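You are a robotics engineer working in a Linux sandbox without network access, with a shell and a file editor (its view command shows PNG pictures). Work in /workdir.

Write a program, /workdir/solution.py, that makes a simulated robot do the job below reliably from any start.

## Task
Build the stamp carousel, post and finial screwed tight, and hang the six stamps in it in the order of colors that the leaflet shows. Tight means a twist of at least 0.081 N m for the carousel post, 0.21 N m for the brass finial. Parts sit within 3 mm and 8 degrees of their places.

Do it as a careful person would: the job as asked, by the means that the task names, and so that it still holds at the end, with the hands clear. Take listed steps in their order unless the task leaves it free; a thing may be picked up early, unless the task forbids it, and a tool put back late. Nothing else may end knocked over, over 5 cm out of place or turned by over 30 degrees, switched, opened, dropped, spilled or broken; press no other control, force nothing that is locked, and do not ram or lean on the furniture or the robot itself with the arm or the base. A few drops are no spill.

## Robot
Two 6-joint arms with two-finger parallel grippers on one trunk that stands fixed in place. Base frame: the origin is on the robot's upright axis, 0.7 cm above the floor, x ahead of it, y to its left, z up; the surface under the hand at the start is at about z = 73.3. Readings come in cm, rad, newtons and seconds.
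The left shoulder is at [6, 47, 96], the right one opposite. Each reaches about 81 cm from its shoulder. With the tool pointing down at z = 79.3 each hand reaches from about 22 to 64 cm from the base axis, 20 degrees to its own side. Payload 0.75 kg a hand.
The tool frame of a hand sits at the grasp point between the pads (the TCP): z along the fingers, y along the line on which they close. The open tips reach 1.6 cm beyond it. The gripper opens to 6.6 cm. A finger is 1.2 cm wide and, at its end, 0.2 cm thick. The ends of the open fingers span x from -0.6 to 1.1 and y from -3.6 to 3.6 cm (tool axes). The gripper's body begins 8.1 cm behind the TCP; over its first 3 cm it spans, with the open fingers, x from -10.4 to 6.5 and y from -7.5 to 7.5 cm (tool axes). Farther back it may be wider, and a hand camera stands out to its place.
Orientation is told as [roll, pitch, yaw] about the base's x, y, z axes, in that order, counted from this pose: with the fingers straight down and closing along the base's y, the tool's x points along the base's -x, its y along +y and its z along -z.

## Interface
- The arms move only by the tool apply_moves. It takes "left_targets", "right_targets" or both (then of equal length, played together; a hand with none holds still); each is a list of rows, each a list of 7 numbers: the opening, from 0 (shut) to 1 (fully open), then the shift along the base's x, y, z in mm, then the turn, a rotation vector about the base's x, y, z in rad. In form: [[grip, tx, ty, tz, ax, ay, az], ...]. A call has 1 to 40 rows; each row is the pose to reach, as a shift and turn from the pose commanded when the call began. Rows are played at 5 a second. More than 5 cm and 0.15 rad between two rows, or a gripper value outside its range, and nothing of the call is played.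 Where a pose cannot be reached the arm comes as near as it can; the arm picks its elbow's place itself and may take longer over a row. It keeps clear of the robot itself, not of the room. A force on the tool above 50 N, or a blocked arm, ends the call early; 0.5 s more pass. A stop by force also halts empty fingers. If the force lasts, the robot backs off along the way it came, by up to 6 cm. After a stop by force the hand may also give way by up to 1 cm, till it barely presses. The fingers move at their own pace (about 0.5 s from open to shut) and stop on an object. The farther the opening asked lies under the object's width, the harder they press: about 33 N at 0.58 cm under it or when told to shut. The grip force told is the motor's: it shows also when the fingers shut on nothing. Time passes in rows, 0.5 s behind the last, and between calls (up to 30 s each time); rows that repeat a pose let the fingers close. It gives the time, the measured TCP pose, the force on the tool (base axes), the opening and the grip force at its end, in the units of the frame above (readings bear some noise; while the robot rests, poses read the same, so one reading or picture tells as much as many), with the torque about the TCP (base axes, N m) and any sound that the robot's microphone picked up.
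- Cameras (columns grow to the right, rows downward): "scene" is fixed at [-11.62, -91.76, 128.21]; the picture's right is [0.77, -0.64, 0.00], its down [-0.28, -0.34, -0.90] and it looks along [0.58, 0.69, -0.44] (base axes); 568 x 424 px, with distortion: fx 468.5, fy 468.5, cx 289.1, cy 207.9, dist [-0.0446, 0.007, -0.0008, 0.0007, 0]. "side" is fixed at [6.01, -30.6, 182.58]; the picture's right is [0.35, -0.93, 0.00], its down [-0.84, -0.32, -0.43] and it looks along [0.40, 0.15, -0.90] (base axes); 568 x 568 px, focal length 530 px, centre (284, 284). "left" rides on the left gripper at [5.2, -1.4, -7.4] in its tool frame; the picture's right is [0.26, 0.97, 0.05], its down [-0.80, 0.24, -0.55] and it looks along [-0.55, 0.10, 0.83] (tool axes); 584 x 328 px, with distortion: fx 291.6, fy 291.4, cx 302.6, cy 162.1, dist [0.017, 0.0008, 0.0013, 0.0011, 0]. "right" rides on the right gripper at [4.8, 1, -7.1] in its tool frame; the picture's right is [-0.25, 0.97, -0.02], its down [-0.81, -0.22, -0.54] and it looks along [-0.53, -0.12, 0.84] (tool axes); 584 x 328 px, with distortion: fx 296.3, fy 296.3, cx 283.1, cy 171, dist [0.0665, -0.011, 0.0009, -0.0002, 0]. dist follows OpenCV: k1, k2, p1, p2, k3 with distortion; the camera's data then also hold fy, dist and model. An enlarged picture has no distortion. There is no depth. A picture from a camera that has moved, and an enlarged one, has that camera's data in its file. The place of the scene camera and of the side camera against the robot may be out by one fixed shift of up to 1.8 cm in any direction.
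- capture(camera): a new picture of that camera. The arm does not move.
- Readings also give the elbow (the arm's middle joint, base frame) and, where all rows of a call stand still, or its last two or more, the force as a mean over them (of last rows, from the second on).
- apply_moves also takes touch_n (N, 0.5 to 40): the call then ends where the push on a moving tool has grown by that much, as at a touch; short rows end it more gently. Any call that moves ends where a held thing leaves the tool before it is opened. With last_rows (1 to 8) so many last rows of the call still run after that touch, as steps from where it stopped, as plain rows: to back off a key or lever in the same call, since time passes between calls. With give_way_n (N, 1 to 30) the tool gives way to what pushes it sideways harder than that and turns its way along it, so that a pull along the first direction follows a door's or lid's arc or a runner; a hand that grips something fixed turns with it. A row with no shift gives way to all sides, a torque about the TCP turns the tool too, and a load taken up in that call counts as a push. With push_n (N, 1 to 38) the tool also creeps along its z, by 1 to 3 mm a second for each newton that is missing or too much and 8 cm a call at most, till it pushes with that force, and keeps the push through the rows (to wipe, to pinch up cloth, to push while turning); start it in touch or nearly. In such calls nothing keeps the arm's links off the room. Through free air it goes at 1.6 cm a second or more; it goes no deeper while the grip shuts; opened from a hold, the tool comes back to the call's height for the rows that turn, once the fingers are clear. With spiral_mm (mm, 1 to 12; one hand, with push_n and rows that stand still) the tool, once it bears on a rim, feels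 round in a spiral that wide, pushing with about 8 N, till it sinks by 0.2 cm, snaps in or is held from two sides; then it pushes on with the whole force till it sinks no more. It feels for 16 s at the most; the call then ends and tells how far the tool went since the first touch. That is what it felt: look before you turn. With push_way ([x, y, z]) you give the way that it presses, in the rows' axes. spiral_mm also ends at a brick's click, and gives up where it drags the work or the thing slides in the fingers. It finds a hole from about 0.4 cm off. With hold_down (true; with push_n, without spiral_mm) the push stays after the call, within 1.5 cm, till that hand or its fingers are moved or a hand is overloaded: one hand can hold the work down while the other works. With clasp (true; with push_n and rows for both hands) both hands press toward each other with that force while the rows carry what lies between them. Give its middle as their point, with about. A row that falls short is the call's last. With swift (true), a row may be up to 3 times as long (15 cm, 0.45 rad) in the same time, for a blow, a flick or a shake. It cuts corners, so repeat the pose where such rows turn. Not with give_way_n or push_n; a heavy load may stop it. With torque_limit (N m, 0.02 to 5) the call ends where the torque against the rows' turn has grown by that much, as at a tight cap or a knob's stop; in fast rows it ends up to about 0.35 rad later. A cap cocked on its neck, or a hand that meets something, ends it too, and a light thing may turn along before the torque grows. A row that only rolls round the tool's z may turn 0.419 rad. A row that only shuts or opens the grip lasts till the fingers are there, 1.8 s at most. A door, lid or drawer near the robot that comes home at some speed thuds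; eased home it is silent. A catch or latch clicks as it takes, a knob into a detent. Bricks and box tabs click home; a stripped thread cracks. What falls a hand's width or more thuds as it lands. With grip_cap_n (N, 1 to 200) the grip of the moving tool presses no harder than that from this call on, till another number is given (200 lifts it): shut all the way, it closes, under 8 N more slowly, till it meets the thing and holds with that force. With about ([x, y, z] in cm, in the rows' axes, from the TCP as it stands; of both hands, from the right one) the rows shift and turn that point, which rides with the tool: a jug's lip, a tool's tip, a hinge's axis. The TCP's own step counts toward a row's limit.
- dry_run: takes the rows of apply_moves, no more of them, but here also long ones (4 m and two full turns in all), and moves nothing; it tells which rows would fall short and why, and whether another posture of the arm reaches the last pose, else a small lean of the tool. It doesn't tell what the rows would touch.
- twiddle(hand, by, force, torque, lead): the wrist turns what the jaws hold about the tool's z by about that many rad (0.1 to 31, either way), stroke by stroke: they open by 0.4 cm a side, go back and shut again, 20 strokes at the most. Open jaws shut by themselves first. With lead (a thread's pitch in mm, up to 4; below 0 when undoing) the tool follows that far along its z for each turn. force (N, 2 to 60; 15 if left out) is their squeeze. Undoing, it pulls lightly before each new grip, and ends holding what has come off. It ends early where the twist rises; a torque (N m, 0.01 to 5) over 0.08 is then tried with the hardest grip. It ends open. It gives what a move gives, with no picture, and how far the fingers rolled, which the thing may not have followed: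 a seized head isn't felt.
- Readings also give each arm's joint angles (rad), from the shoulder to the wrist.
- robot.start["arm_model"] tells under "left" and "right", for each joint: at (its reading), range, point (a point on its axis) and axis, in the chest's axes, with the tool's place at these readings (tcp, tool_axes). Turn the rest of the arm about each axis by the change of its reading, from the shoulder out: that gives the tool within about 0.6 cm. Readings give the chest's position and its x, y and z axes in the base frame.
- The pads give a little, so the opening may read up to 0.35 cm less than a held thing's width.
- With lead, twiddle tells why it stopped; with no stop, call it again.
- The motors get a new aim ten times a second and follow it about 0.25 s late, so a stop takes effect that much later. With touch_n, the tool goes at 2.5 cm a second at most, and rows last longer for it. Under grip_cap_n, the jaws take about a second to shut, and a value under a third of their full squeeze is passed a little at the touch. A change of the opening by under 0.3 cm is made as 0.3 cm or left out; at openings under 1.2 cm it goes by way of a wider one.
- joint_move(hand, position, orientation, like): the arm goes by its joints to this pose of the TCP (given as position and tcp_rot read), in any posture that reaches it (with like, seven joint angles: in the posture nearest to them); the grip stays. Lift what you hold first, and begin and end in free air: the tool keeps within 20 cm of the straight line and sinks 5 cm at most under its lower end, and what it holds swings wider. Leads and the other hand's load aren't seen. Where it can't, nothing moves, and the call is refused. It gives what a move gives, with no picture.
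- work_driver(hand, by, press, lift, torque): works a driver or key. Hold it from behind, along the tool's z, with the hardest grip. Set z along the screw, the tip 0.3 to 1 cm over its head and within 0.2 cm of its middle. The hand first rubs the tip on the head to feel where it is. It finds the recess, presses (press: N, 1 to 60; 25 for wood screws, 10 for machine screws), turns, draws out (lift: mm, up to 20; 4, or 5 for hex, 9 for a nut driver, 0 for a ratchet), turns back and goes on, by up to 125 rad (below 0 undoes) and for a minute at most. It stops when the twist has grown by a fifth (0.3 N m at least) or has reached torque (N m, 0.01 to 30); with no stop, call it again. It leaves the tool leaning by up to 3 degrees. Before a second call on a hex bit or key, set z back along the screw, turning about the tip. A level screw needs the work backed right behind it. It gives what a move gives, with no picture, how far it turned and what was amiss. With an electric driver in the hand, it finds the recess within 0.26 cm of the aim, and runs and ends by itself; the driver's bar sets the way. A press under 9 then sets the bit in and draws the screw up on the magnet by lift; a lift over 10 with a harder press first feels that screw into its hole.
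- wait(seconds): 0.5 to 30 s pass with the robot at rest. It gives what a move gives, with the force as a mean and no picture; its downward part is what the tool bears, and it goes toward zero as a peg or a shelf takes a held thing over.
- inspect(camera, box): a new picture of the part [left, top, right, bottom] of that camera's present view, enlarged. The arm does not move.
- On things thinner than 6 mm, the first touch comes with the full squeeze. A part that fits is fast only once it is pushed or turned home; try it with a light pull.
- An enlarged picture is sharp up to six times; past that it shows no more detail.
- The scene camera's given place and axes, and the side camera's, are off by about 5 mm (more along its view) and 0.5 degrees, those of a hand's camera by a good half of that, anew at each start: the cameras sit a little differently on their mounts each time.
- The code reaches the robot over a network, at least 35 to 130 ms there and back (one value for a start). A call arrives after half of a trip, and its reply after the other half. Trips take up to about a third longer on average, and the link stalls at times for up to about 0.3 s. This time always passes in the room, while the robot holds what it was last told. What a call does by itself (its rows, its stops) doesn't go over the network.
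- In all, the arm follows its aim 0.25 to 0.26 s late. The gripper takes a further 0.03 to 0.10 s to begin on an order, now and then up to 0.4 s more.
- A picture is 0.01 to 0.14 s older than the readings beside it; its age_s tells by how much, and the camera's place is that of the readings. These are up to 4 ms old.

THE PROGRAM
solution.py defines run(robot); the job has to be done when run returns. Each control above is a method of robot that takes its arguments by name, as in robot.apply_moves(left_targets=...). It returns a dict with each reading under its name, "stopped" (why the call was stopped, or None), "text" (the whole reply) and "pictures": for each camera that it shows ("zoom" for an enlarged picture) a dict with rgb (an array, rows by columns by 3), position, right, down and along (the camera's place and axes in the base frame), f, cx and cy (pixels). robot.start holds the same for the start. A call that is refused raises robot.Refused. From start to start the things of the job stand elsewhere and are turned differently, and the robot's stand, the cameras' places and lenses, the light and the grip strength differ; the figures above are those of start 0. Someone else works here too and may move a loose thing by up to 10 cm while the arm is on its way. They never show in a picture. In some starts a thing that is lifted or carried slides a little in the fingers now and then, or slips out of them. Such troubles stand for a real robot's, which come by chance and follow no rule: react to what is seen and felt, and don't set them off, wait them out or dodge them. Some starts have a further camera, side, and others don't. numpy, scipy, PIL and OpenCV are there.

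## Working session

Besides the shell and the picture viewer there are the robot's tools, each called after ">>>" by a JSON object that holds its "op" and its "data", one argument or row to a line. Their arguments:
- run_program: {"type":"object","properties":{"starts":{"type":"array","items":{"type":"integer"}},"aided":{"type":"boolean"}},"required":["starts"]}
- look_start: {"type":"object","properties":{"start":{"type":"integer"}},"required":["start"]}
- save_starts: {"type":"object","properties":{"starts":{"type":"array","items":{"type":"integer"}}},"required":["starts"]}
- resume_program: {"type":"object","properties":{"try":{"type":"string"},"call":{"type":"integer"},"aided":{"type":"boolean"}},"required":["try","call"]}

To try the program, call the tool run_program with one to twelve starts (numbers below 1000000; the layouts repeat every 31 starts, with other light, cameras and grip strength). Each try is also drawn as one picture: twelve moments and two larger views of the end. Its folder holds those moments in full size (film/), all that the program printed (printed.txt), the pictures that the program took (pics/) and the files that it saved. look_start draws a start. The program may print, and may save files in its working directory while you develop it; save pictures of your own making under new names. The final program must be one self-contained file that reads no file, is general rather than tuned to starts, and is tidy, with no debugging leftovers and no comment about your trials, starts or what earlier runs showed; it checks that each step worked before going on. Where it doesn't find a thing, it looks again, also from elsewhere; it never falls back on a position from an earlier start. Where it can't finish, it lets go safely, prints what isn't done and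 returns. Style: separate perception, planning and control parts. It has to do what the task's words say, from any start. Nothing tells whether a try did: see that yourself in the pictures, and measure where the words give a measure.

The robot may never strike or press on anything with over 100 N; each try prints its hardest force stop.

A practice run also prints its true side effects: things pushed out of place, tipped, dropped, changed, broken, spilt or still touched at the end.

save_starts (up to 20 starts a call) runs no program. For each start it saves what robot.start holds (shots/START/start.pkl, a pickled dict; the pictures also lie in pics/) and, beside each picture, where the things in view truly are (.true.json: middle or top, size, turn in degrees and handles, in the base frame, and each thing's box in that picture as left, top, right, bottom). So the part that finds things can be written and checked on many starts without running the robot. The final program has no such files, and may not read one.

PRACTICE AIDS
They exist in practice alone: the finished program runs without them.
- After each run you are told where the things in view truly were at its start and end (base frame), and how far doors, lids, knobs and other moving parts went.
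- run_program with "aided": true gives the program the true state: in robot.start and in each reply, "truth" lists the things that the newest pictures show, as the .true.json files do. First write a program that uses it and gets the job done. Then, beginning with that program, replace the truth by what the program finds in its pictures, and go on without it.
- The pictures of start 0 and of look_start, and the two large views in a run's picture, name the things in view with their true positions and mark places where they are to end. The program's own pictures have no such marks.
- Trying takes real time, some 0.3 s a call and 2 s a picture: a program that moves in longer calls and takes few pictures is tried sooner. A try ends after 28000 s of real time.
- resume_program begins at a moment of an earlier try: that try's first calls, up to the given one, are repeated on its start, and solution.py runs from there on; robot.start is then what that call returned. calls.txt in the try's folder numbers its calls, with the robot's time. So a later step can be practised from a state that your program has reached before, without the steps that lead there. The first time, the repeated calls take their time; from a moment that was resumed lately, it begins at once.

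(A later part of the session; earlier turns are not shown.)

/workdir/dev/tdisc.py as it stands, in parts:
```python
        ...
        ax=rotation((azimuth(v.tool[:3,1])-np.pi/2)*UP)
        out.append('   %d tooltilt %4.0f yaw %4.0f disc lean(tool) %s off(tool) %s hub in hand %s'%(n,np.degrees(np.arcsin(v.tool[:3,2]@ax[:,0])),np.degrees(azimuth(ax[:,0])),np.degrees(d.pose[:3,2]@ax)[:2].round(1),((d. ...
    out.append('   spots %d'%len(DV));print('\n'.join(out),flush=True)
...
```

```bash
cd /workdir/dev; awk '/^0/{split($1,a,"start");s=a[2];k=0;next} /spots/{next} {k++; if(s!=142|| k<4 || (k>6&&k<16) || (k>27&&k<31) || k>39) print s,$0}' /tmp/disc.txt | sed 's/tooltilt/tt/;s/disc lean(tool)/lean/;s/off(tool)/off/;s/hub in hand/hub/;s/  */ /g'
```

```text
132 350 tt 12 yaw 60 lean [-0.1 -0.2] off [-0.3 1. 11.6] hub [0.38 0.03 1.15]
131 405 tt 0 yaw 60 lean [-0.1 -0.1] off [-0.1 0. 11.7] hub [0.41 0.05 1.09]
133 334 tt 11 yaw 45 lean [0.2 0.1] off [ 0.3 2.1 10.6] hub [0.32 0.17 0.98]
134 448 tt 0 yaw 45 lean [-0.1 -0.3] off [0.2 0.8 6.4] hub [ 0.34 -0.01 1.52]
135 385 tt 11 yaw 60 lean [0.2 0.1] off [ 0.1 0.8 13. ] hub [ 0.41 -0.05 1.12]
135 393 tt 12 yaw 60 lean [ 0.1 -0. ] off [ 2. -3. 11.9] hub [ 0.41 -0.05 1.11]
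135 422 tt 12 yaw 61 lean [-0.3 0.1] off [-2.5 -0.9 12.9] hub [ 0.41 -0.05 1.11]
136 667 tt 0 yaw 60 lean [0.1 0. ] off [ 1. -0.1 8.4] hub [0.35 0. 1.01]
136 672 tt -0 yaw 60 lean [13.5 -0.2] off [-1.8 -0.9 7.7] hub [0.34 0.01 0.93]
136 776 tt 24 yaw 59 lean [1.1 0. ] off [-3.2 1.5 7.6] hub [0.46 0. 1.32]
138 350 tt -0 yaw 61 lean [-0.1 -0. ] off [0.1 3.2 7.1] hub [0.41 0.12 1.2 ]
137 376 tt 11 yaw 45 lean [ 0.2 -0.1] off [-0.8 0.9 12.1] hub [ 0.49 -0.03 1.1 ]
137 383 tt 12 yaw 45 lean [0. 0.1] off [ 2.1 -1.8 10.7] hub [ 0.49 -0.03 1.1 ]
137 417 tt 12 yaw 45 lean [ 0.1 -0. ] off [-1.5 -1.7 11.7] hub [ 0.49 -0.04 1.1 ]
139 523 tt -0 yaw 61 lean [ 0.3 -0.2] off [-0.3 -0.6 12.3] hub [ 0.35 -0.01 1.01]
139 531 tt 0 yaw 61 lean [ 0. -0.1] off [-0.3 -1.6 9.4] hub [ 0.35 -0.01 1.01]
139 557 tt 0 yaw 61 lean [-0. -0.] off [-1.7 -1.4 12.3] hub [ 0.36 -0.01 1. ]
140 486 tt -0 yaw 60 lean [-0. -0.3] off [-0.3 -0. 9.3] hub [0.39 0.1 1.04]
277 419 tt -1 yaw 60 lean [ 0.1 -0.4] off [-0.7 -0.6 8.2] hub [ 0.29 -0.03 1.21]
271 475 tt 22 yaw 30 lean [ 0.3 -0. ] off [-0.4 0.5 9.4] hub [ 0.42 -0.04 1.14]
271 488 tt 23 yaw 30 lean [3.6 0.1] off [ 0.8 -0.9 9.2] hub [ 0.42 -0.04 1.13]
271 520 tt 29 yaw 32 lean [0.4 0.3] off [-1.2 -3. 7.9] hub [ 0.42 -0.04 1.13]
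141 363 tt 12 yaw 45 lean [ 0.2 -0.1] off [-0.6 0.6 10.4] hub [0.46 0.07 1.11]
141 368 tt 12 yaw 45 lean [1. 0.1] off [ 0.9 -0.5 9.2] hub [0.46 0.06 1.11]
141 476 tt 23 yaw 48 lean [ 0.2 -0.1] off [-3.1 -0.5 9.9] hub [0.48 0.07 1.05]
142 525 tt 11 yaw 60 lean [ 0. -0.] off [-1. 0.5 8.2] hub [0.54 0. 1.16]
142 531 tt 11 yaw 60 lean [14.4 -0.5] off [-3.9 -0.9 8.5] hub [0.55 0. 1.13]
142 539 tt 25 yaw 60 lean [ 6.5 -0.1] off [-0.8 0.3 7. ] hub [0.55 0. 1.11]
142 566 tt 32 yaw 60 lean [4.6 0.1] off [-2.1 -1.5 7.9] hub [ 0.6 -0. 1.19]
142 573 tt 36 yaw 60 lean [0.9 0.1] off [ 1.3 -3.5 8.1] hub [0.6 0. 1.19]
142 765 tt 11 yaw 30 lean [0.1 0.1] off [-1.4 0.2 8.5] hub [ 0.47 -0. 1.2 ]
142 785 tt 28 yaw 31 lean [8.6 0.3] off [-0.1 0.3 4.9] hub [0.46 0. 1.11]
142 795 tt 37 yaw 31 lean [2.3 0.4] off [-0.6 1.9 5.5] hub [0.46 0.01 1.11]
142 899 tt 22 yaw 91 lean [ 0.2 -0.2] off [0.2 0.4 8.2] hub [0.51 0. 1.17]
142 911 tt 37 yaw 91 lean [ 0.6 -0.4] off [ 1.5 -0.8 5.2] hub [0.51 0. 1.11]
142 916 tt 37 yaw 91 lean [0.4 0.1] off [0.7 0. 6.6] hub [0.51 0. 1.11]
142 929 tt 38 yaw 92 lean [ 0.4 -0. ] off [-0.2 2.7 5.7] hub [0.5 0.01 1.11]
142 1035 tt 44 yaw 88 lean [-0.1 -1. ] off [-2.5 -2.5 6.4] hub [ 0.48 -0.04 1.15]
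142 1156 tt 11 yaw 1 lean [-0. 0.2] off [-0.3 1.5 9.3] hub [ 0.43 -0. 1.15]
142 1265 tt 23 yaw 120 lean [-0.2 -0.1] off [ 0.5 -0. 9. ] hub [0.45 0.01 1.24]
142 1337 tt 46 yaw 118 lean [ 1.2 -0.7] off [ 4.9 -1.2 6.3] hub [ 0.4 -0.02 1.2 ]
142 1356 tt 47 yaw 118 lean [ 1.3 -0.9] off [0.8 3.7 6.3] hub [ 0.4 -0.03 1.21]
143 511 tt 11 yaw 45 lean [0.4 0.1] off [-0.3 -1. 3.8] hub [ 0.49 -0.07 1.77]
144 342 tt 12 yaw 45 lean [-0. -0.] off [-0. 1.1 10.6] hub [ 0.4 -0.01 1.08]
145 472 tt -12 yaw -14 lean [-0.1 0. ] off [-0.1 1.5 9. ] hub [0.42 0.09 1.11]
146 457 tt -0 yaw 60 lean [-0.1 -0.1] off [-0.4 0.5 12.6] hub [ 0.42 -0.04 1.08]
148 434 tt -1 yaw 45 lean [ 0.1 -0. ] off [1.3 1.4 8.1] hub [0.34 0.01 1.03]
149 374 tt 11 yaw 60 lean [0. 0.1] off [-0.1 0.6 11.8] hub [0.39 0.1 1.13]
150 413 tt 11 yaw 45 lean [-0.1 -0.1] off [0. 0.7 9.7] hub [0.27 0.01 1.05]
151 497 tt -1 yaw 60 lean [ 0.3 -0.3] off [-0.9 0.9 10.9] hub [0.37 0.06 0.96]
152 446 tt 1 yaw 60 lean [-0.2 -0. ] off [ 0.2 1.3 11.4] hub [ 0.3 -0.04 0.88]
154 554 tt -0 yaw 45 lean [ 0. -0.] off [-0.1 0.7 11. ] hub [ 0.42 -0.01 1.07]
```

```bash
cd /workdir; ls; cmp solution.py dev/final_071.py && echo same; wc -l solution.py; ls dev; cat dev/resume.txt; wc -l dev/src/*
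```

```text
__pycache__
dev
pics
runs
shots
solution.py
start0
view
same
2697 solution.py
_sol.py
base0.py
build.sh
cand_067.py
cand_069.py
chk.py
cr.py
disc_131.pkl
disc_132.pkl
disc_133.pkl
disc_134.pkl
disc_135.pkl
disc_136.pkl
disc_137.pkl
disc_138.pkl
disc_139.pkl
disc_140.pkl
disc_141.pkl
disc_142.pkl
disc_143.pkl
disc_144.pkl
disc_145.pkl
disc_146.pkl
disc_148.pkl
disc_149.pkl
disc_150.pkl
disc_151.pkl
disc_152.pkl
disc_154.pkl
disc_271.pkl
disc_277.pkl
e.py
e1.py
e2.py
e3.py
e4.py
ed.py
end_131.pkl
end_132.pkl
end_133.pkl
end_134.pkl
end_135.pkl
end_136.pkl
end_137.pkl
end_139.pkl
end_140.pkl
end_271.pkl
end_277.pkl
fb.py
final_053.py
final_062.py
final_068.py
final_071.py
fitk.py
fitk2.py
fric.py
h2.py
h3.py
h_back.py
h_draw.py
h_drop.py
h_dry.py
h_foot.py
h_log.py
h_mess.py
h_one.py
h_topple.py
h_wrist.py
h_yaw.py
ld.py
leaf_ref.png
leaf_ref_src.png
leafpose.py
lg.sh
mkend.py
mkrev.py
mont.py
nsteps.txt
pick.py
probe122.py
probe_stand.py
resume.txt
reviews.pkl
rp.py
s2.py
sheet.py
sm.sh
src
src_053
src_062
src_068
src_071
src_bak8
stiff.py
stiff2.py
summ.py
t1.py
t10.py
t11.py
t12.py
t122.py
t122b.py
t122c.py
t13.py
t135.py
t137.py
t137b.py
t137c.py
t14.py
t147.py
t147r.py
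t15.py
t153.py
t153b.py
t153c.py
t16.py
t17.py
t18.py
t2.py
t20.py
t21.py
t22.py
t23.py
t24.py
t25.py
t26.py
t27.py
t28.py
t29.py
t3.py
t30.py
t31.py
t32.py
t33.py
t34.py
t35.py
t36.py
t37.py
t38.py
t39.py
t4.py
t40.py
t41.py
t5.py
t6.py
t7.py
t8.py
t9.py
t_cal.py
tdisc.py
tend.py
tmid.py
tmpl.py
trev.py
trev2.py
trev3.py
trev4.py
tview.py
util.py
vw.py
x0.py
x1.py
x2.py
x3.py
x4.py
x5.py
x6.py
x7.py
x_common.py
x_geo.py
x_settle.py
xm.sh
    43 dev/src/00_head.py
   159 dev/src/10_geom.py
   173 dev/src/15_shapes.py
   210 dev/src/20_views.py
   199 dev/src/25_fit.py
    65 dev/src/30_leaflet.py
   445 dev/src/35_scene.py
    84 dev/src/40_plan.py
    48 dev/src/42_viewpoints.py
   297 dev/src/44_transfers.py
   201 dev/src/50_arm.py
   236 dev/src/55_hand.py
   295 dev/src/60_skills.py
   242 dev/src/70_job.py
  2697 total
```

```bash
cd /workdir/dev; cat src/60_skills.py
```

```text
# ======================================================================================
# Control: joining the parts
# ======================================================================================

def search_pattern(*radii):
    """No shift, then rings of level shifts."""
    return [np.zeros(3)] + [radius * heading(angle) for ring, radius in enumerate(radii, 1)
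                            for angle in np.arange(6 * ring) * np.pi / 3 / ring]


class Screwing:
    """Screws the post onto the foot, or the finial onto the post, stroke by stroke."""

    FIRST_ROLL, STROKE = -2.4, 4.7
    PRESS, HARD_PRESSES = 3.0, (7.0, 12.0, 18.0, 18.0)
    RISE = 0.06                             # N m: the twist that shows that a part is down
    RESERVE, LEAST_RESERVE = 0.075, 0.02    # N m: what is added to the twist asked for, to be sure

    def __init__(self, hand, name):
        self.hand, self.arm, self.scene = hand, hand.arm, hand.scene
        self.name, self.screw = name, SCREWS[name]
        self.drag, self.angle = [], 0.0

    def _over_stud(self, shift):
        """The pose of the load with its mouth at a shift from the top of the stud, and the wrist wound back."""
        mouth = self.scene.stud_top(self.name) + shift
        return make_pose(mouth, pointing_down(self.arm.kinematics, mouth, self.FIRST_ROLL) @ self.hand.load.pose)

    def _look_at_both(self, views, level):
        views.append(self.hand.look(level))
        self.scene.measure_carousel(views[-2:], level)
        load = self.hand.load
        if lean(load.pose, -UP) > 0.1 or norm(load.level(0)[:2]) > 0.45:
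            raise Trouble(f"{load} sits askew in the fingers")

    def start(self):
        """Sets the load on the stud and turns it until the thread has centred it and draws it down."""
        hand, views = self.hand, []
        hand.travel(hand.tool_for(self._over_stud(4 * UP)))
        self._look_at_both(views, 0.4)
        hand.carry(self._over_stud(1.0 * UP))
        self._look_at_both(views, 0.2)
        for attempt in range(4):
            hand.carry(self._over_stud(0.3 * UP * (attempt == 0)), 0.2, touching=attempt > 0)
            hand.align(self._over_stud(0.3 * UP * (attempt == 0)))
            hand.require(self.arm.bear(self.PRESS + 2))
            if self._catches(0.18 + 0.04 * attempt):
                hand.require(self.arm.bear(0))
                hand.let_go()
                self.scene.mount(self.name)
                return
            hand.require(self.arm.roll(-self.STROKE - 0.4))
            self.angle = 0.0
        raise Trouble(f"the thread of {hand.load} does not catch")

    def _catches(self, play):
        height = self.arm.pose[2, 3]
        self._turn(1.2)
        sinking = height - self.arm.pose[2, 3]
        try:
            self._look_at_both([], 0.2)
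        except Trouble:
            if not self.hand.grips(self.hand.load):
                raise
            return False
        mouth = self.hand.held.level(0) - self.scene.stud_top(self.name)
        return sinking > 0.025 and norm(mouth[:2]) < play + 0.2 * (mouth[2] < -0.2)

    def finish(self):
        """Runs the part down until the twist rises, and tightens it."""
        hand, presses = self.hand, list(self.HARD_PRESSES)
        while presses:
            turns_left = self.screw.turns - (self.angle + self.STROKE) / (2 * np.pi)
            self._grip_anew(self.FIRST_ROLL, self.screw.off_axis, self.screw.grip_force)
            hand.require(self.arm.bear(self.PRESS))
            seated = self._turn(0.3, watchful=True) if turns_left < 1.2 else self._turn(1.2)
            self._ease_and_open()
            if seated or turns_left < -0.5:
                twist = self._tighten(presses[0])
                if twist > self.screw.tight + (self.RESERVE if len(presses) > 2 else self.LEAST_RESERVE):
                    return
                if twist > self.RISE or turns_left < -3:
                    presses.pop(0)
        raise Trouble(f"the {self.name} does not get tight")

    def return_to_work(self):
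        """Brings the open fingers over the part, whose thread has caught before."""
        thing = self.scene.things[self.name]
        self.hand.open(opening_for(thing))
        self.hand.travel(pointing_down(self.arm.kinematics, thing.level(thing.shape.height) + 4 * UP, self.FIRST_ROLL))
        self.scene.measure(self.name, [self.hand.look()], freedom(0.5, 0.3))

    def retighten(self):
        """Twists the finial once more, and through it the post, since work on the disc may have eased them."""
        self.return_to_work()
        for press in self.HARD_PRESSES[1:]:
            twist = self._tighten(press)
            self.hand.back_off()
            self.scene.follow_turn(self.hand.look(), 0.0)
            if twist > self.screw.tight + self.LEAST_RESERVE:
                return
        raise Trouble("the carousel does not get tight")

    def turn_carousel(self, angle):
        """Turns the whole carousel clockwise by its tight finial, for a stroke at most."""
        self.return_to_work()
        self._grip_anew(self.FIRST_ROLL, self.screw.off_axis, 200)
        count = int(np.ceil(min(angle, self.STROKE) / 0.8))
        for step in [min(angle, self.STROKE) / count] * count:
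            self.hand.require(self.arm.bear(0) or self.arm.roll(step, 0.1))
            self.scene.follow_turn(self.hand.look(), -0.8 * step)    # the finial slips a little in the fingers
        self._ease_and_open()
        self.hand.back_off()
        self.scene.follow_turn(self.hand.look(), 0.0)

    def draw_carousel(self, way):
        """Draws the whole carousel over the table by its tight finial, with most of its weight in the hand."""
        self.return_to_work()
        self._grip_anew(0.0, PAD_MIDDLE, 200)
        start = self.arm.pose
        for shift in (0.7 * UP, way + 0.7 * UP, way):
            self.hand.move(shifted(start, shift), 0.12, touching=True)
        self._ease_and_open()
        self.scene.shift_carousel((self.arm.pose - start)[:3, 3])
        self.hand.back_off()
        self.scene.measure_carousel([self.hand.look()], 0.6)

    def _grip_anew(self, roll, off_axis, force):
        hand, arm = self.hand, self.arm
        hand.require(arm.roll(roll - arm.posture[5] * arm.kinematics.mirror))
        thing = self.scene.measure(self.name, [hand.look()], freedom(0.25, 0.12))
        tool = (pointing_down(arm.kinematics, thing.level(self.screw.tips) + TIPS * UP, roll)
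                @ make_pose([-off_axis, 0, 0]))
        if norm((tool - arm.pose)[:3, 3]) > 0.5:
            hand.move(tool, 0.3)
        arm.settle(tool, TIPS * UP, 0.1, 0.15)
        hand.shut_on(thing, force)

    def _ease_and_open(self):
        self.hand.require(self.arm.bear(0))
        self.hand.open(opening_for(self.scene.things[self.name]))

    def _turn(self, step, watchful=False):
        """Rolls for a stroke. Returns True if it stopped because the twist rose over what free turning takes."""
        count = int(np.ceil(self.STROKE / step))
        for _ in range(count):
            self.hand.require(self.arm.roll(self.STROKE / count))
            self.angle += self.STROKE / count
            if watchful and self._twist(1) > self.RISE - 0.01 and self._twist(4) > self.RISE:
                return True
            self.drag.append(self.arm.twist())
        return False

    def _twist(self, readings):
        return self.arm.twist(readings) - np.median(self.drag)

    def _tighten(self, press):
        """Twists with the hardest grip, leaning on the part so that the foot stays. Returns the twist reached."""
        self._grip_anew(0.0, PAD_MIDDLE, 200)
        self.hand.require(self.arm.bear(press))
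        wanted, twists = self.screw.tight + self.RESERVE, []
        while len(twists) < 25 and max(twists, default=0) <= wanted:
            self.hand.require(self.arm.roll(0.02))
            twists.append(self._twist(4 if self._twist(1) > wanted - 0.02 else 1))
        self._ease_and_open()
        return twists[-1] if twists[-1] > wanted else np.mean(twists[-10:])


def measure_post(hand):
    """Takes the mean of where the post is seen from all round, which evens out the camera's errors."""
    top, posts = hand.scene.things["post"].level(SHAPES["post"].height), []
    for roll in (-2.1, 0.0, 2.1):
        hand.travel(pointing_down(hand.arm.kinematics, top + 3.2 * UP, roll))
        posts.append(hand.scene.measure("post", [hand.look()], freedom(0.25, 0.1)))
    hand.scene.put(posts[0].at(make_pose(np.mean([post.level(0) for post in posts], axis=0), posts[0].pose)))


def find_post(hand):
    """Feels for the top of the post with the bore of the disc that is in the fingers."""
    top, axis = hand.scene.things["post"].level(SHAPES["post"].height), hand.load.pose[:3, 2]

    def over_post(shift):
        return make_pose(top + shift, straightened(hand.held).pose)

    for shift in search_pattern(0.2, 0.4):
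        hand.carry(over_post(shift + 1.0 * UP))
        hand.look(0.25)
        if lean(hand.load.pose, axis) > 0.45:
            break
        hand.carry(over_post(shift + 0.3 * UP), 0.2)
        hand.align(over_post(shift + 0.3 * UP))
        hand.carry(over_post(shift - 0.65 * UP), 0.1, touching=True)
        if hand.held.level(0)[2] < top[2] - 0.25:
            return
    raise Trouble("the disc does not find the post")


def lower_disc(hand):
    """Slides the disc down the post onto the shoulder, and wiggles it to and fro where it sticks."""
    shoulder, start = hand.scene.things["post"].level(POST_SHOULDER)[2], straightened(hand.held).pose
    height, wiggles = start[2, 3], 0
    while height > shoulder - 0.55 and wiggles < 24:
        aside = min(0.1 * np.sqrt(wiggles), 0.3) * heading(2.6 * wiggles)
        hand.carry(shifted(start, aside + (height - 0.65 - start[2, 3]) * UP), 0.1, touching=True)
        before, height = height, hand.held.level(0)[2]
        if height > before - 0.15:
            wiggles += 1
            if height < shoulder + 0.5:
                hand.require(hand.arm.bear(0))
                hand.let_go()
                hand.scene.mount("disc")
                return hand.back_off()
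    raise Trouble("the disc does not come to rest on the post's shoulder")


def look_under_rim(hand, name, tilts):
    """A picture of the disc in which the block of a stamp that hangs under it shows best how it is turned."""
    scene = hand.scene
    stamp, disc = scene.things[name], scene.things["disc"]
    top, outward = stamp.level(stamp.shape.height), heading(azimuth(stamp.middle - disc.middle))

    def worth(view):
        probes = EdgeProbes(view, stamp, scene.others(name), 60)
        side = stamp.points(box(np.linspace(-1.9, 1.9, 12), [np.sign(stamp.own(view.eye)[1])], [1.0]))
        motion = (norm(probes.jacobian[:, 5]) * np.sqrt(probes.share / max(len(probes.points), 1))
                  * in_sight(view, side, scene.others(name)).mean() ** 2)
        return motion * min(share_in_sight(view, disc, scene.others("disc")), 0.45) - 1.5 - 0.5 * lean(view.tool, -UP)

    tools = [make_pose(top + out * outward + height * UP, tool_axes(azimuth(outward) + turn))
             for out, height, turn in box((-3, 0, 3, 6), (5, 9), np.arange(8) * np.pi / 4)]
    reaching = heading(azimuth(top - hand.arm.kinematics.shoulder) - np.pi / 2)
    hand.open(FULL_OPENING)
    return hand.look_from([turned(tool, tilt * reaching) for tilt in tilts for tool in tools], worth)


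class Hanging:
    """Leads a stamp's neck through a slot of the disc and lets the knob down on the seat."""

    def __init__(self, hand, number):
        self.hand, self.scene, self.number = hand, hand.scene, number

    @staticmethod
    def way_out(seat):
        """Shifts from a seat: up, out of the slot, and clear of the disc."""
        return [0.7 * UP, 2.8 * seat[:3, 1] + 0.7 * UP, 3.8 * seat[:3, 1] + 3.5 * UP]

    def _seat(self, shift=np.zeros(3)):
        """The load's pose at a shift from its seat, with a slight bias away from the slot."""
        inward = -self.scene.seat(self.number)[:3, 1]
        return shifted(self.scene.seat_for(self.hand.held, self.number), shift + 0.04 * inward)

    def _stage(self, number):
        return self._seat(self.way_out(self.scene.seat(self.number))[number])

    def bring(self, goal):
        """Brings the load from afar to the mouth of its slot; `goal` tells which way round."""
        hand, scene = self.hand, self.scene
        views = [hand.look_at("disc", hand.tool_for(goal))]
        scene.measure_carousel(views, 0.5)
        hand.travel(hand.tool_for(self._stage(2)))
        hand.carry(self._stage(1))
        scene.measure_carousel(views + [hand.look()], 0.2)
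        hand.align(self._stage(1), KNOB_UNDERSIDE, 0.1)

    def take_hold(self, hop):
        """Grips a stamp that is in the slot, and lifts its knob off the disc."""
        hand = self.hand
        self.scene.measure_carousel(hand.approach(hop), 0.4)
        hand.seize(hop.name)
        hand.move(shifted(hand.arm.pose, 0.5 * UP), 0.1, touching=True)

    def lead_out(self):
        for stage in range(3):
            self.hand.carry(self._stage(stage), 0.15, touching=True)

    def let_down(self):
        """Leads the load along the slot, sets it on its seat and lets go."""
        hand, scene = self.hand, self.scene
        try:
            hand.carry(self._stage(0), 0.12, touching=True)
            view = hand.look()
            if share_in_sight(view, scene.things["disc"], scene.others("disc")) > 0.08:
                scene.measure_carousel([view], 0.15)
            if norm((hand.held.level(KNOB_UNDERSIDE) - self._seat()[:3, 3])[:2]) > 0.9:
                raise Trouble(f"{hand.load} does not go into its slot")
            hand.align(self._seat(0.3 * UP), KNOB_UNDERSIDE, 0.07)
        except Trouble:
            if hand.grips(hand.load):
                self.lead_out()
            raise
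        hand.carry(self._seat(), 0.1, touching=True)
        hand.let_go()
        hand.back_off()
```

```bash
cd /workdir/dev; cat src/50_arm.py src/55_hand.py
```

```text
# ======================================================================================
# Control: one arm
# ======================================================================================

class Link:
    """The line to the robot; keeps the newest readings."""

    def __init__(self, robot):
        self.robot = robot
        self.readings = robot.start

    def call(self, name, **arguments):
        try:
            reply = getattr(self.robot, name)(**arguments)
        except self.robot.Refused as refusal:
            raise Trouble(f"{name} was refused: {refusal}") from refusal
        if "clock" in reply:
            self.readings = reply
        return reply


class Arm:
    """Moves one arm in true coordinates, allowing for the sag and the friction of its joints.

    `aim` is what the motors were last told; `lead` is how far each joint's aim is into its band of friction.
    """

    SAG = np.array([0, 18.5, 9, 45, 20, 0]) / 1000          # rad for each unit of gravity's torque
    BAND = np.array([2.8, 6.5, 3, 2, 3, 3.2]) / 1000        # rad by which a moving joint trails
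    LOADED_BAND = np.array([0, 9.5, 6, 9, 6, 0]) / 1000     # more of that for each unit of torque
    SOFTNESS = np.array([6, 7.1, 4, 18, 9, 50]) / 1000      # rad by which a joint gives way to 1 N m
    MAX_ROWS = 40

    def __init__(self, link, side):
        start = link.readings
        self.link, self.side = link, side
        self.kinematics = Kinematics(start["arm_model"][side], np.round(start["chest position"], 1))
        self.errors = ArmErrors(self.kinematics)
        at = np.array(start["arm_model"][side]["at"])[Kinematics.JOINTS]
        self.mount = inverse(self.kinematics.forward(at)) @ stated_pose(start["pictures"][side])
        self.grip = 1.0
        self.lead = np.zeros(6)
        self.aim = self.posture + self._give(self.posture)[0]
        self.free_moves = 0
        self.tried = []

    def read(self, name):
        return np.array(self.link.readings[f"{self.side}_{name}"])

    @property
    def motors(self):
        return self.read("joint angles")[Kinematics.JOINTS]

    @property
    def opening(self):
        return float(self.read("gripper_width"))

    @property
    def pose_as_read(self):
        axes = Rotation.from_euler("xyz", self.read("tcp_rot")).as_matrix() @ tool_axes(0.0)
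        return make_pose(self.read("position"), axes)

    @property
    def pose(self):
        true, read = self.kinematics.forward(np.array([self.motors + self.errors.joints, self.motors]))
        return true @ inverse(read) @ self.pose_as_read

    @property
    def posture(self):
        return self.kinematics.solve(self.pose)

    @property
    def target(self):
        """The posture that the arm would now have if it touched nothing."""
        posture = self.aim + self.errors.joints - self.lead
        return posture - self._give(posture)[0]

    def _give(self, posture):
        """Each joint's sag and its band of friction in a posture."""
        postures = posture + 1e-5 * np.eye(7, 6)
        (elbow, wrist), tool = self.kinematics.elbow_and_wrist(postures), self.kinematics.forward(postures)
        energy = (0.3 * elbow[:, 2] + 0.7 * wrist[:, 2]) / 30 + 0.15 * tool[:, 2, 2] - 0.015 * tool[:, 2, 0]
        torque = (energy[:6] - energy[6]) / 1e-5
        return self.SAG * torque, self.BAND + self.LOADED_BAND * abs(torque)

    def _strain(self):
        """How far each joint's aim is ahead of the middle of its band, going by the motors' torques."""
        jacobian = self.kinematics.jacobian(self.posture, -UP * self.kinematics.hand)
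        torques = np.r_[self.read("ft_force") / 100, self.read("moment")] @ jacobian
        return 0.3 * self._give(self.posture)[1] * np.eye(6)[1] - self.SOFTNESS * torques

    def pause(self):
        self.link.call("wait", seconds=0.5)

    def look(self):
        """A picture, taken once the arm has come to rest."""
        self.pause()
        return self._view(self.link.call("capture", camera=self.side)["pictures"][self.side])

    def _view(self, picture):
        return View(picture, self.errors, self.motors, self.mount, self.opening)

    def _send(self, aims, **options):
        """Plays joint aims as rows. Returns why the robot ended them early, or None."""
        for first in range(0, len(aims), self.MAX_ROWS):
            chunk = aims[first:first + self.MAX_ROWS]
            start = self.kinematics.forward(self.aim)
            rows = [[self.grip, *(goal - start)[:3, 3] * 10, *rotation_vector(goal @ inverse(start))]
                    for goal in self.kinematics.forward(chunk)]
            reply = self.link.call("apply_moves", **{f"{self.side}_targets": np.array(rows).tolist()}, **options)
            reason = reply["stopped"] or next((key for key in reply if "out of reach" in key), None)
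            if reason:
                sag, band = self._give(self.posture)
                self.aim = self.posture - self.errors.joints + sag + self._strain()
                self.lead, self.free_moves = np.clip(self._strain(), -band, band), 0
                return reason
            for aim in chunk:
                band = self._give(aim)[1]
                self.aim, self.lead = aim, np.clip(self.lead + aim - self.aim, -band, band)
        return None

    def play(self, postures, **options):
        """Runs through postures, a row for each. Returns why the robot ended early, or None."""
        before, lead, aims = self.target, self.lead, [self.aim]
        for posture in postures:
            sag, band = self._give(posture)
            lead = lead + np.clip(abs(posture - before) / 0.002, 0, 1) * (band * np.sign(posture - before) - lead)
            aim, before = posture + sag + lead - self.errors.joints, posture
            a, b = self.kinematics.forward([aims[-1], aim])
            count = int(max(norm((b - a)[:3, 3]) / 4.7, norm(rotation_vector(inverse(a) @ b)) / 0.14)) + 1
            aims += list(np.linspace(aims[-1], aim, count + 1)[1:])
        return self._send(aims[1:], **options)

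    def sweep(self, postures, pace=1.0, touching=False, **options):
        """Runs through a dense chain of postures, easing in and out. Returns why it ended early, or None."""
        chain = np.vstack([self.target, postures])
        poses = self.kinematics.forward(chain)
        turns = norm(rotation_vector(poses[1:, :3, :3] @ np.swapaxes(poses[:-1, :3, :3], 1, 2)))
        steps = np.max([norm(np.diff(poses[:, :3, 3], axis=0)) / 3.0, turns / 0.115,
                        abs(np.diff(chain, axis=0)).max(axis=1) / 0.18], axis=0) / pace
        way = np.r_[0, np.cumsum(steps + 1e-9)]
        count = int(np.ceil(way[-1])) + 2
        speeds = np.minimum(1, np.minimum(np.arange(count) + 1, np.arange(count, 0, -1)) / 3)
        stations = way[-1] * np.cumsum(speeds) / speeds.sum()
        reason = self.play(np.column_stack([np.interp(stations, way, joint) for joint in chain.T]), **options)
        if not reason and not touching:
            self.free_moves += 1
            self.aim = self.aim + (self.posture - self.target) / min(self.free_moves, 8)
        return reason

    def glide(self, goal, pace=0.5, **options):
        """Moves the tool straight to a pose. Returns why it ended early, or None."""
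        poses = between(self.kinematics.forward(self.target), goal, np.linspace(0, 1, 13)[1:])
        return self.sweep(self.kinematics.solve(poses), pace, **options)

    def settle(self, goal, point=np.zeros(3), level=0.11, height=0.25, angle=0.017):
        """Corrects, with as few joints as will do, until a point of the tool frame is this near to its goal."""
        limits = np.array([level, level, height, angle, angle, 2 * angle])
        for _ in range(8):
            pose, posture = self.pose, self.posture
            error = np.r_[place(goal, point) - place(pose, point), rotation_vector(goal @ inverse(pose))] / limits
            if max(norm(error[:2]), abs(error[2]), norm(error[3:5]), abs(error[5])) < 1:
                return True
            for joints in ([0, 0, 0, 1, 1, 1], [1, 0, 1, 1, 1, 1], [1] * 6):
                jacobian = self.kinematics.jacobian(posture, point) / limits[:, None] * joints
                step = np.linalg.solve(jacobian.T @ jacobian + 100 * np.eye(6), jacobian.T @ error)
                if norm(error - jacobian @ step) < 0.85:
                    break
            slack = self._give(posture)[1] * np.sign(step) - self.lead
            step = 0.85 * step + 0.85 * slack * np.clip(abs(step) / 0.004, 0, 1)
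            if self._send(np.linspace(self.aim, self.aim + step, 4 + int(abs(step).sum() / 0.1))[1:]):
                break
        return False

    def roll(self, angle, step=0.4, **options):
        """Turns the tool about its own axis alone. Returns why it ended early, or None."""
        goal = self.aim + np.eye(6)[5] * angle * self.kinematics.mirror
        return self._send(np.linspace(self.aim, goal, 2 + int(abs(angle) / step))[1:], **options)

    def bear(self, force):
        """Leans straight down on what the tool touches, with about this many newtons; 0 eases off."""
        band = self._give(self.posture)[1]
        wanted = -force * self.SOFTNESS * self.kinematics.jacobian(self.posture, np.zeros(3))[2] / 100
        wanted[1] += np.sign(force) * band[1]
        self.lead[1:3] = np.clip(self._strain(), -band, band)[1:3]
        return self._send(np.linspace(self.aim, self.aim + (wanted - self._strain()) * [0, 1, 1, 0, 0, 0], 5)[1:])

    def twist(self, count=1):
        """The mean of some readings of the torque against a clockwise roll."""
        moments = [self.read("moment")]
        for _ in range(count - 1):
            self.pause()
            moments.append(self.read("moment"))
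        return -np.mean(moments, axis=0) @ self.pose_as_read[:3, 2]

    def set_grip(self, opening, **options):
        """Asks for an opening in cm; the arm stands still."""
        self.grip = float(np.clip(opening / FULL_OPENING, 0, 1))
        return self._send([self.aim] * 3, **options)


# ======================================================================================
# Control: taking, carrying and putting down
# ======================================================================================

class Hand:
    """One arm at work in the scene. `load` is what it holds, posed in the tool's frame."""

    def __init__(self, arm):
        self.arm = arm
        self.scene = self.partner = self.load = self.view = None

    @property
    def held(self):
        return self.load.at(self.arm.pose @ self.load.pose)

    @property
    def empty(self):
        return self.arm.opening < 0.4

    def require(self, reason):
        """Raises if the robot ended a move early."""
        if reason:
            raise Trouble(f"the {self.arm.side} arm stopped: {reason}")

    def planner(self):
        other = self.partner.arm
        obstacles = np.vstack([self.scene.obstacles(), hand_points(other.kinematics, other.posture)])
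        return Planner(self.arm.kinematics, obstacles, self.scene.table + BOARD_THICKNESS, self.arm.opening, self.load)

    def go(self, posture):
        """Takes a free way to a posture."""
        way = self.planner().route(self.arm.posture, posture)
        if way is None or self.arm.kinematics.slack(posture) < -0.1:
            raise Trouble(f"the {self.arm.side} arm has no free way")
        self.require(self.arm.sweep(way, 0.7 if self.load else 1.0))

    def travel(self, tool):
        """Takes a free way to a tool pose, once the other arm has made room."""
        self.partner.rest()
        self.go(self.arm.kinematics.solve(tool))

    def rest(self):
        if norm(self.arm.posture - rest_posture(self.arm)) > 0.1:
            self.go(rest_posture(self.arm))

    def move(self, tool, pace=0.5, touching=False, lag=1.2):
        """Goes straight to a tool pose; unless it may touch something, it has to get there but for a lag."""
        self.require(self.arm.glide(tool, pace, touching=touching))
        self.require(not touching and norm((tool - self.arm.pose)[:3, 3]) > lag and "something is in its way")

    def open(self, width):
        if abs(self.arm.grip * FULL_OPENING - width) > 0.1:
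            self.require(self.arm.set_grip(width))

    def tool_for(self, pose):
        """The tool's pose that puts the load at a pose."""
        return pose @ inverse(self.load.pose)

    def carry(self, pose, pace=0.3, touching=False):
        self.move(self.tool_for(pose), pace, touching)

    def align(self, pose, height=0.0, level=0.06):
        """Brings the point of the load's axis at this height finely to where the pose has it."""
        self.arm.settle(self.tool_for(pose), self.load.level(height), level, 0.15)

    def grips(self, thing):
        return -0.6 < self.arm.opening - GRIPS[thing.kind].width * thing.scale < 0.35

    def look(self, slip=0.15):
        """Takes a picture, and sees in it how the load now sits in the fingers."""
        view = self.view = self.arm.look()
        if self.load:
            if not self.grips(self.load):
                raise Trouble(f"{self.load} is not in the fingers")
            spread = np.array([slip, 0.08, slip, 0.015, GRIPS[self.load.kind].swing * slip, 0.25 * slip, 0])
            guess = self.load.at(view.tool @ self.load.pose)
            fit = refit(guess, [view], spread, self.scene.others(), view.tool, slipped(guess, view.tool))
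            if not fit.convincing:
                raise Trouble(f"{self.load} is not seen in the fingers")
            self.load, view.carried = fit.thing.at(inverse(view.tool) @ fit.thing.pose), [fit.thing]
        return view

    def look_from(self, tools, worth):
        """Takes a picture from the free one of some tool poses whose view is worth most, and more than nothing."""
        self.partner.rest()
        planner = self.planner()
        tools = [tool for tool in tools if planner.allows(self.arm.kinematics.solve(tool), 1.5)]
        worths = [worth(self.view.imagined(tool, self.arm.opening)) for tool in tools]
        if max(worths, default=0) <= 0:
            raise OutOfSight(f"the {self.arm.side} arm has no good place to look from")
        self.travel(tools[np.argmax(worths)])
        return self.look(0.3)

    def look_at(self, name, tool):
        """Takes a picture from a place near a tool pose where the fingers and the load hide little of a thing."""
        thing, others, steps = self.scene.things[name], self.scene.others(name), np.linspace(-12, 12, 9)

        def worth(view):
            share = share_in_sight(view, thing, others)
            return ((share > 0.06) + min(share, 0.55) - 0.015 * norm((view.tool - tool)[:3, 3])
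                    - 0.02 * bool(self.load) * self.scene.peril(view.tool[:3, 3]))

        return self.look_from([shifted(tool, shift) for shift in box(steps, steps, (3, 6, 10, 14))], worth)

    def shut_on(self, thing, force=200):
        self.require(self.arm.set_grip(0.0, grip_cap_n=force))
        if not self.grips(thing):
            raise Trouble(f"the fingers missed {thing}")

    def seize(self, name):
        """Shuts the fingers on a thing that lies between them; from now on it is the load."""
        self.shut_on(self.scene.things[name])
        thing = self.scene.take(name)
        self.load = thing.at(inverse(self.arm.pose) @ thing.pose)
        self.load.pose[1, 3] -= self.load.level(GRIPS[thing.kind].height)[1]

    def approach(self, hop):
        """Brings the open fingers round a thing, looking at it twice on the way. Returns the pictures."""
        planned, views = self.scene.things[hop.name].pose, []

        def tool_as_seen(level, height):
            views.append(self.look())
            thing = self.scene.measure(hop.name, views, freedom(level, height, 0.03 * (lean(planned) > 0.01), 0.05))
            if lean(thing.pose, planned[:3, 2]) > 0.3:
                raise Surprise(f"{thing} leans otherwise than it seemed to")
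            return thing.pose @ hop.grasp

        self.arm.tried.append(planned @ hop.grasp)
        self.open(hop.opening)
        self.travel(backed(planned @ hop.grasp, HOVER))
        tool = tool_as_seen(0.5, 0.15)
        self.move(backed(tool, HOVER / 2))
        self.move(tool, 0.3)
        self.arm.settle(tool_as_seen(0.2, 0.2), TIPS * UP, 0.1, 0.12)
        return views

    def leave_stand(self):
        """Draws the hand forward if it or its load is at the robot's stand or under its beam."""
        lack = 1.0 - room_at_stand(place(self.arm.pose, self.planner().corners))
        if lack > 0:
            self.require(self.arm.play([self.arm.kinematics.solve(shifted(self.arm.pose, [lack, 0, 0.3]))]))

    def pick(self, hop):
        """Grips a thing and lifts it; it goes back if it is held fast or is then not seen in the fingers."""
        self.approach(hop)
        self.seize(hop.name)
        self.leave_stand()
        down = self.arm.pose
        try:
            self.move(shifted(down, Transfer.LIFT[0]), 0.3, lag=0.8)
            self.look(0.3)
        except Trouble:
            if not self.empty:
                self.set_on_ground(down)
            raise
        self._trim_camera()

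    def _trim_camera(self):
        """The fingers hold the load right between them; if the picture says otherwise, the camera's seat is out."""
        correction = np.array([0, -0.7, 0]) * np.clip(self.load.level(GRIPS[self.load.kind].height), -0.2, 0.2)
        self.arm.errors.values[6:9] += correction @ self.arm.mount[:3, :3]
        self.load.pose = shifted(self.load.pose, correction)

    def let_go(self):
        thing = self.scene.put(self.held)
        self.load = None
        self.open(opening_for(thing))

    def back_off(self):
        way = way_back(self.scene, self.arm)
        self.move(shifted(self.arm.pose, way / 2), 0.3, touching=True)
        self.move(shifted(self.arm.pose, way / 2))

    def set_on_ground(self, tool):
        """Lowers the load step by step until the ground bears it or the tool is just past a pose, and lets go."""
        start, goal = self.arm.pose, shifted(tool, -0.4 * UP)
        for pose in between(start, goal, np.linspace(0, 1, 2 + int(norm((goal - start)[:3, 3]) / 0.7))[1:]):
            self.move(pose, 0.15, touching=True)
            if self.arm.pose[2, 3] > pose[2, 3] + 0.4:
                break
        self.require(self.arm.bear(0))
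        self.let_go()

    def put_down(self, pose):
        self.travel(self.tool_for(shifted(pose, Transfer.LIFT[0])))
        with contextlib.suppress(Trouble):
            self.look(0.3)
            self.carry(shifted(pose, 1.4 * UP))
            self.align(shifted(pose, 0.9 * UP), level=0.3)
        self.set_on_ground(self.tool_for(pose))
        self.back_off()

    def slide_foot(self, hop, site):
        """Takes the heavy foot by its stud, right over the boss, and draws it along; eases it where it sticks."""
        self.approach(hop)
        foot = self.scene.things["foot"]
        self.move(shifted(self.arm.pose, -0.55 * UP), 0.1, touching=True)
        self.shut_on(foot)
        self.require(self.arm.bear(0))
        start, way, lift = self.arm.pose, (site - foot.level(0)) * [1, 1, 0], 0.05
        for length in np.linspace(0, norm(way) + 0.8, 2 + int(norm(way) / 1.5))[1:]:
            goal = shifted(start, length * unit(way) + lift * UP)
            self.move(goal, 0.3, touching=True)
            lag = norm((goal - self.arm.pose)[:2, 3])
            lift += 0.3 * (lag > 2.2)
            if lag > 4.5:
                break
        self.move(make_pose(self.arm.pose[:3, 3], start), 0.15, touching=True)
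        self.open(hop.opening)
        self.scene.shift_carousel((self.arm.pose - start)[:3, 3])
        self.back_off()
        self.scene.measure_carousel([self.look()], 0.6)

    def withdraw(self):
        """Gets clear of the work, and puts down what is still in the fingers unless that is fast."""
        self.arm.pause()
        if self.empty:
            self.load = None
        if self.load and self.scene.slot_of(self.held) is None:
            self.leave_stand()
        here = self.arm.pose
        if self.load and self.planner().clearance(self.arm.posture) < 1.5:
            self.move(shifted(here, 1.5 * UP), 0.2, touching=True)
            if self.arm.pose[2, 3] < here[2, 3] + 0.7:
                self.set_on_ground(here)
            else:
                self.move(shifted(here, 4 * UP), 0.3, touching=True)
        if self.load:
            self.put_down(Transfer(self.scene, [self.arm], self.held, inverse(self.load.pose)[None]).parking_pose())
        elif self.planner().clearance(self.arm.posture) < 1.5:
            if self.arm.grip == 0:
                self.open(self.arm.opening + FINGER_ROOM)
            self.back_off()
        self.rest()
```

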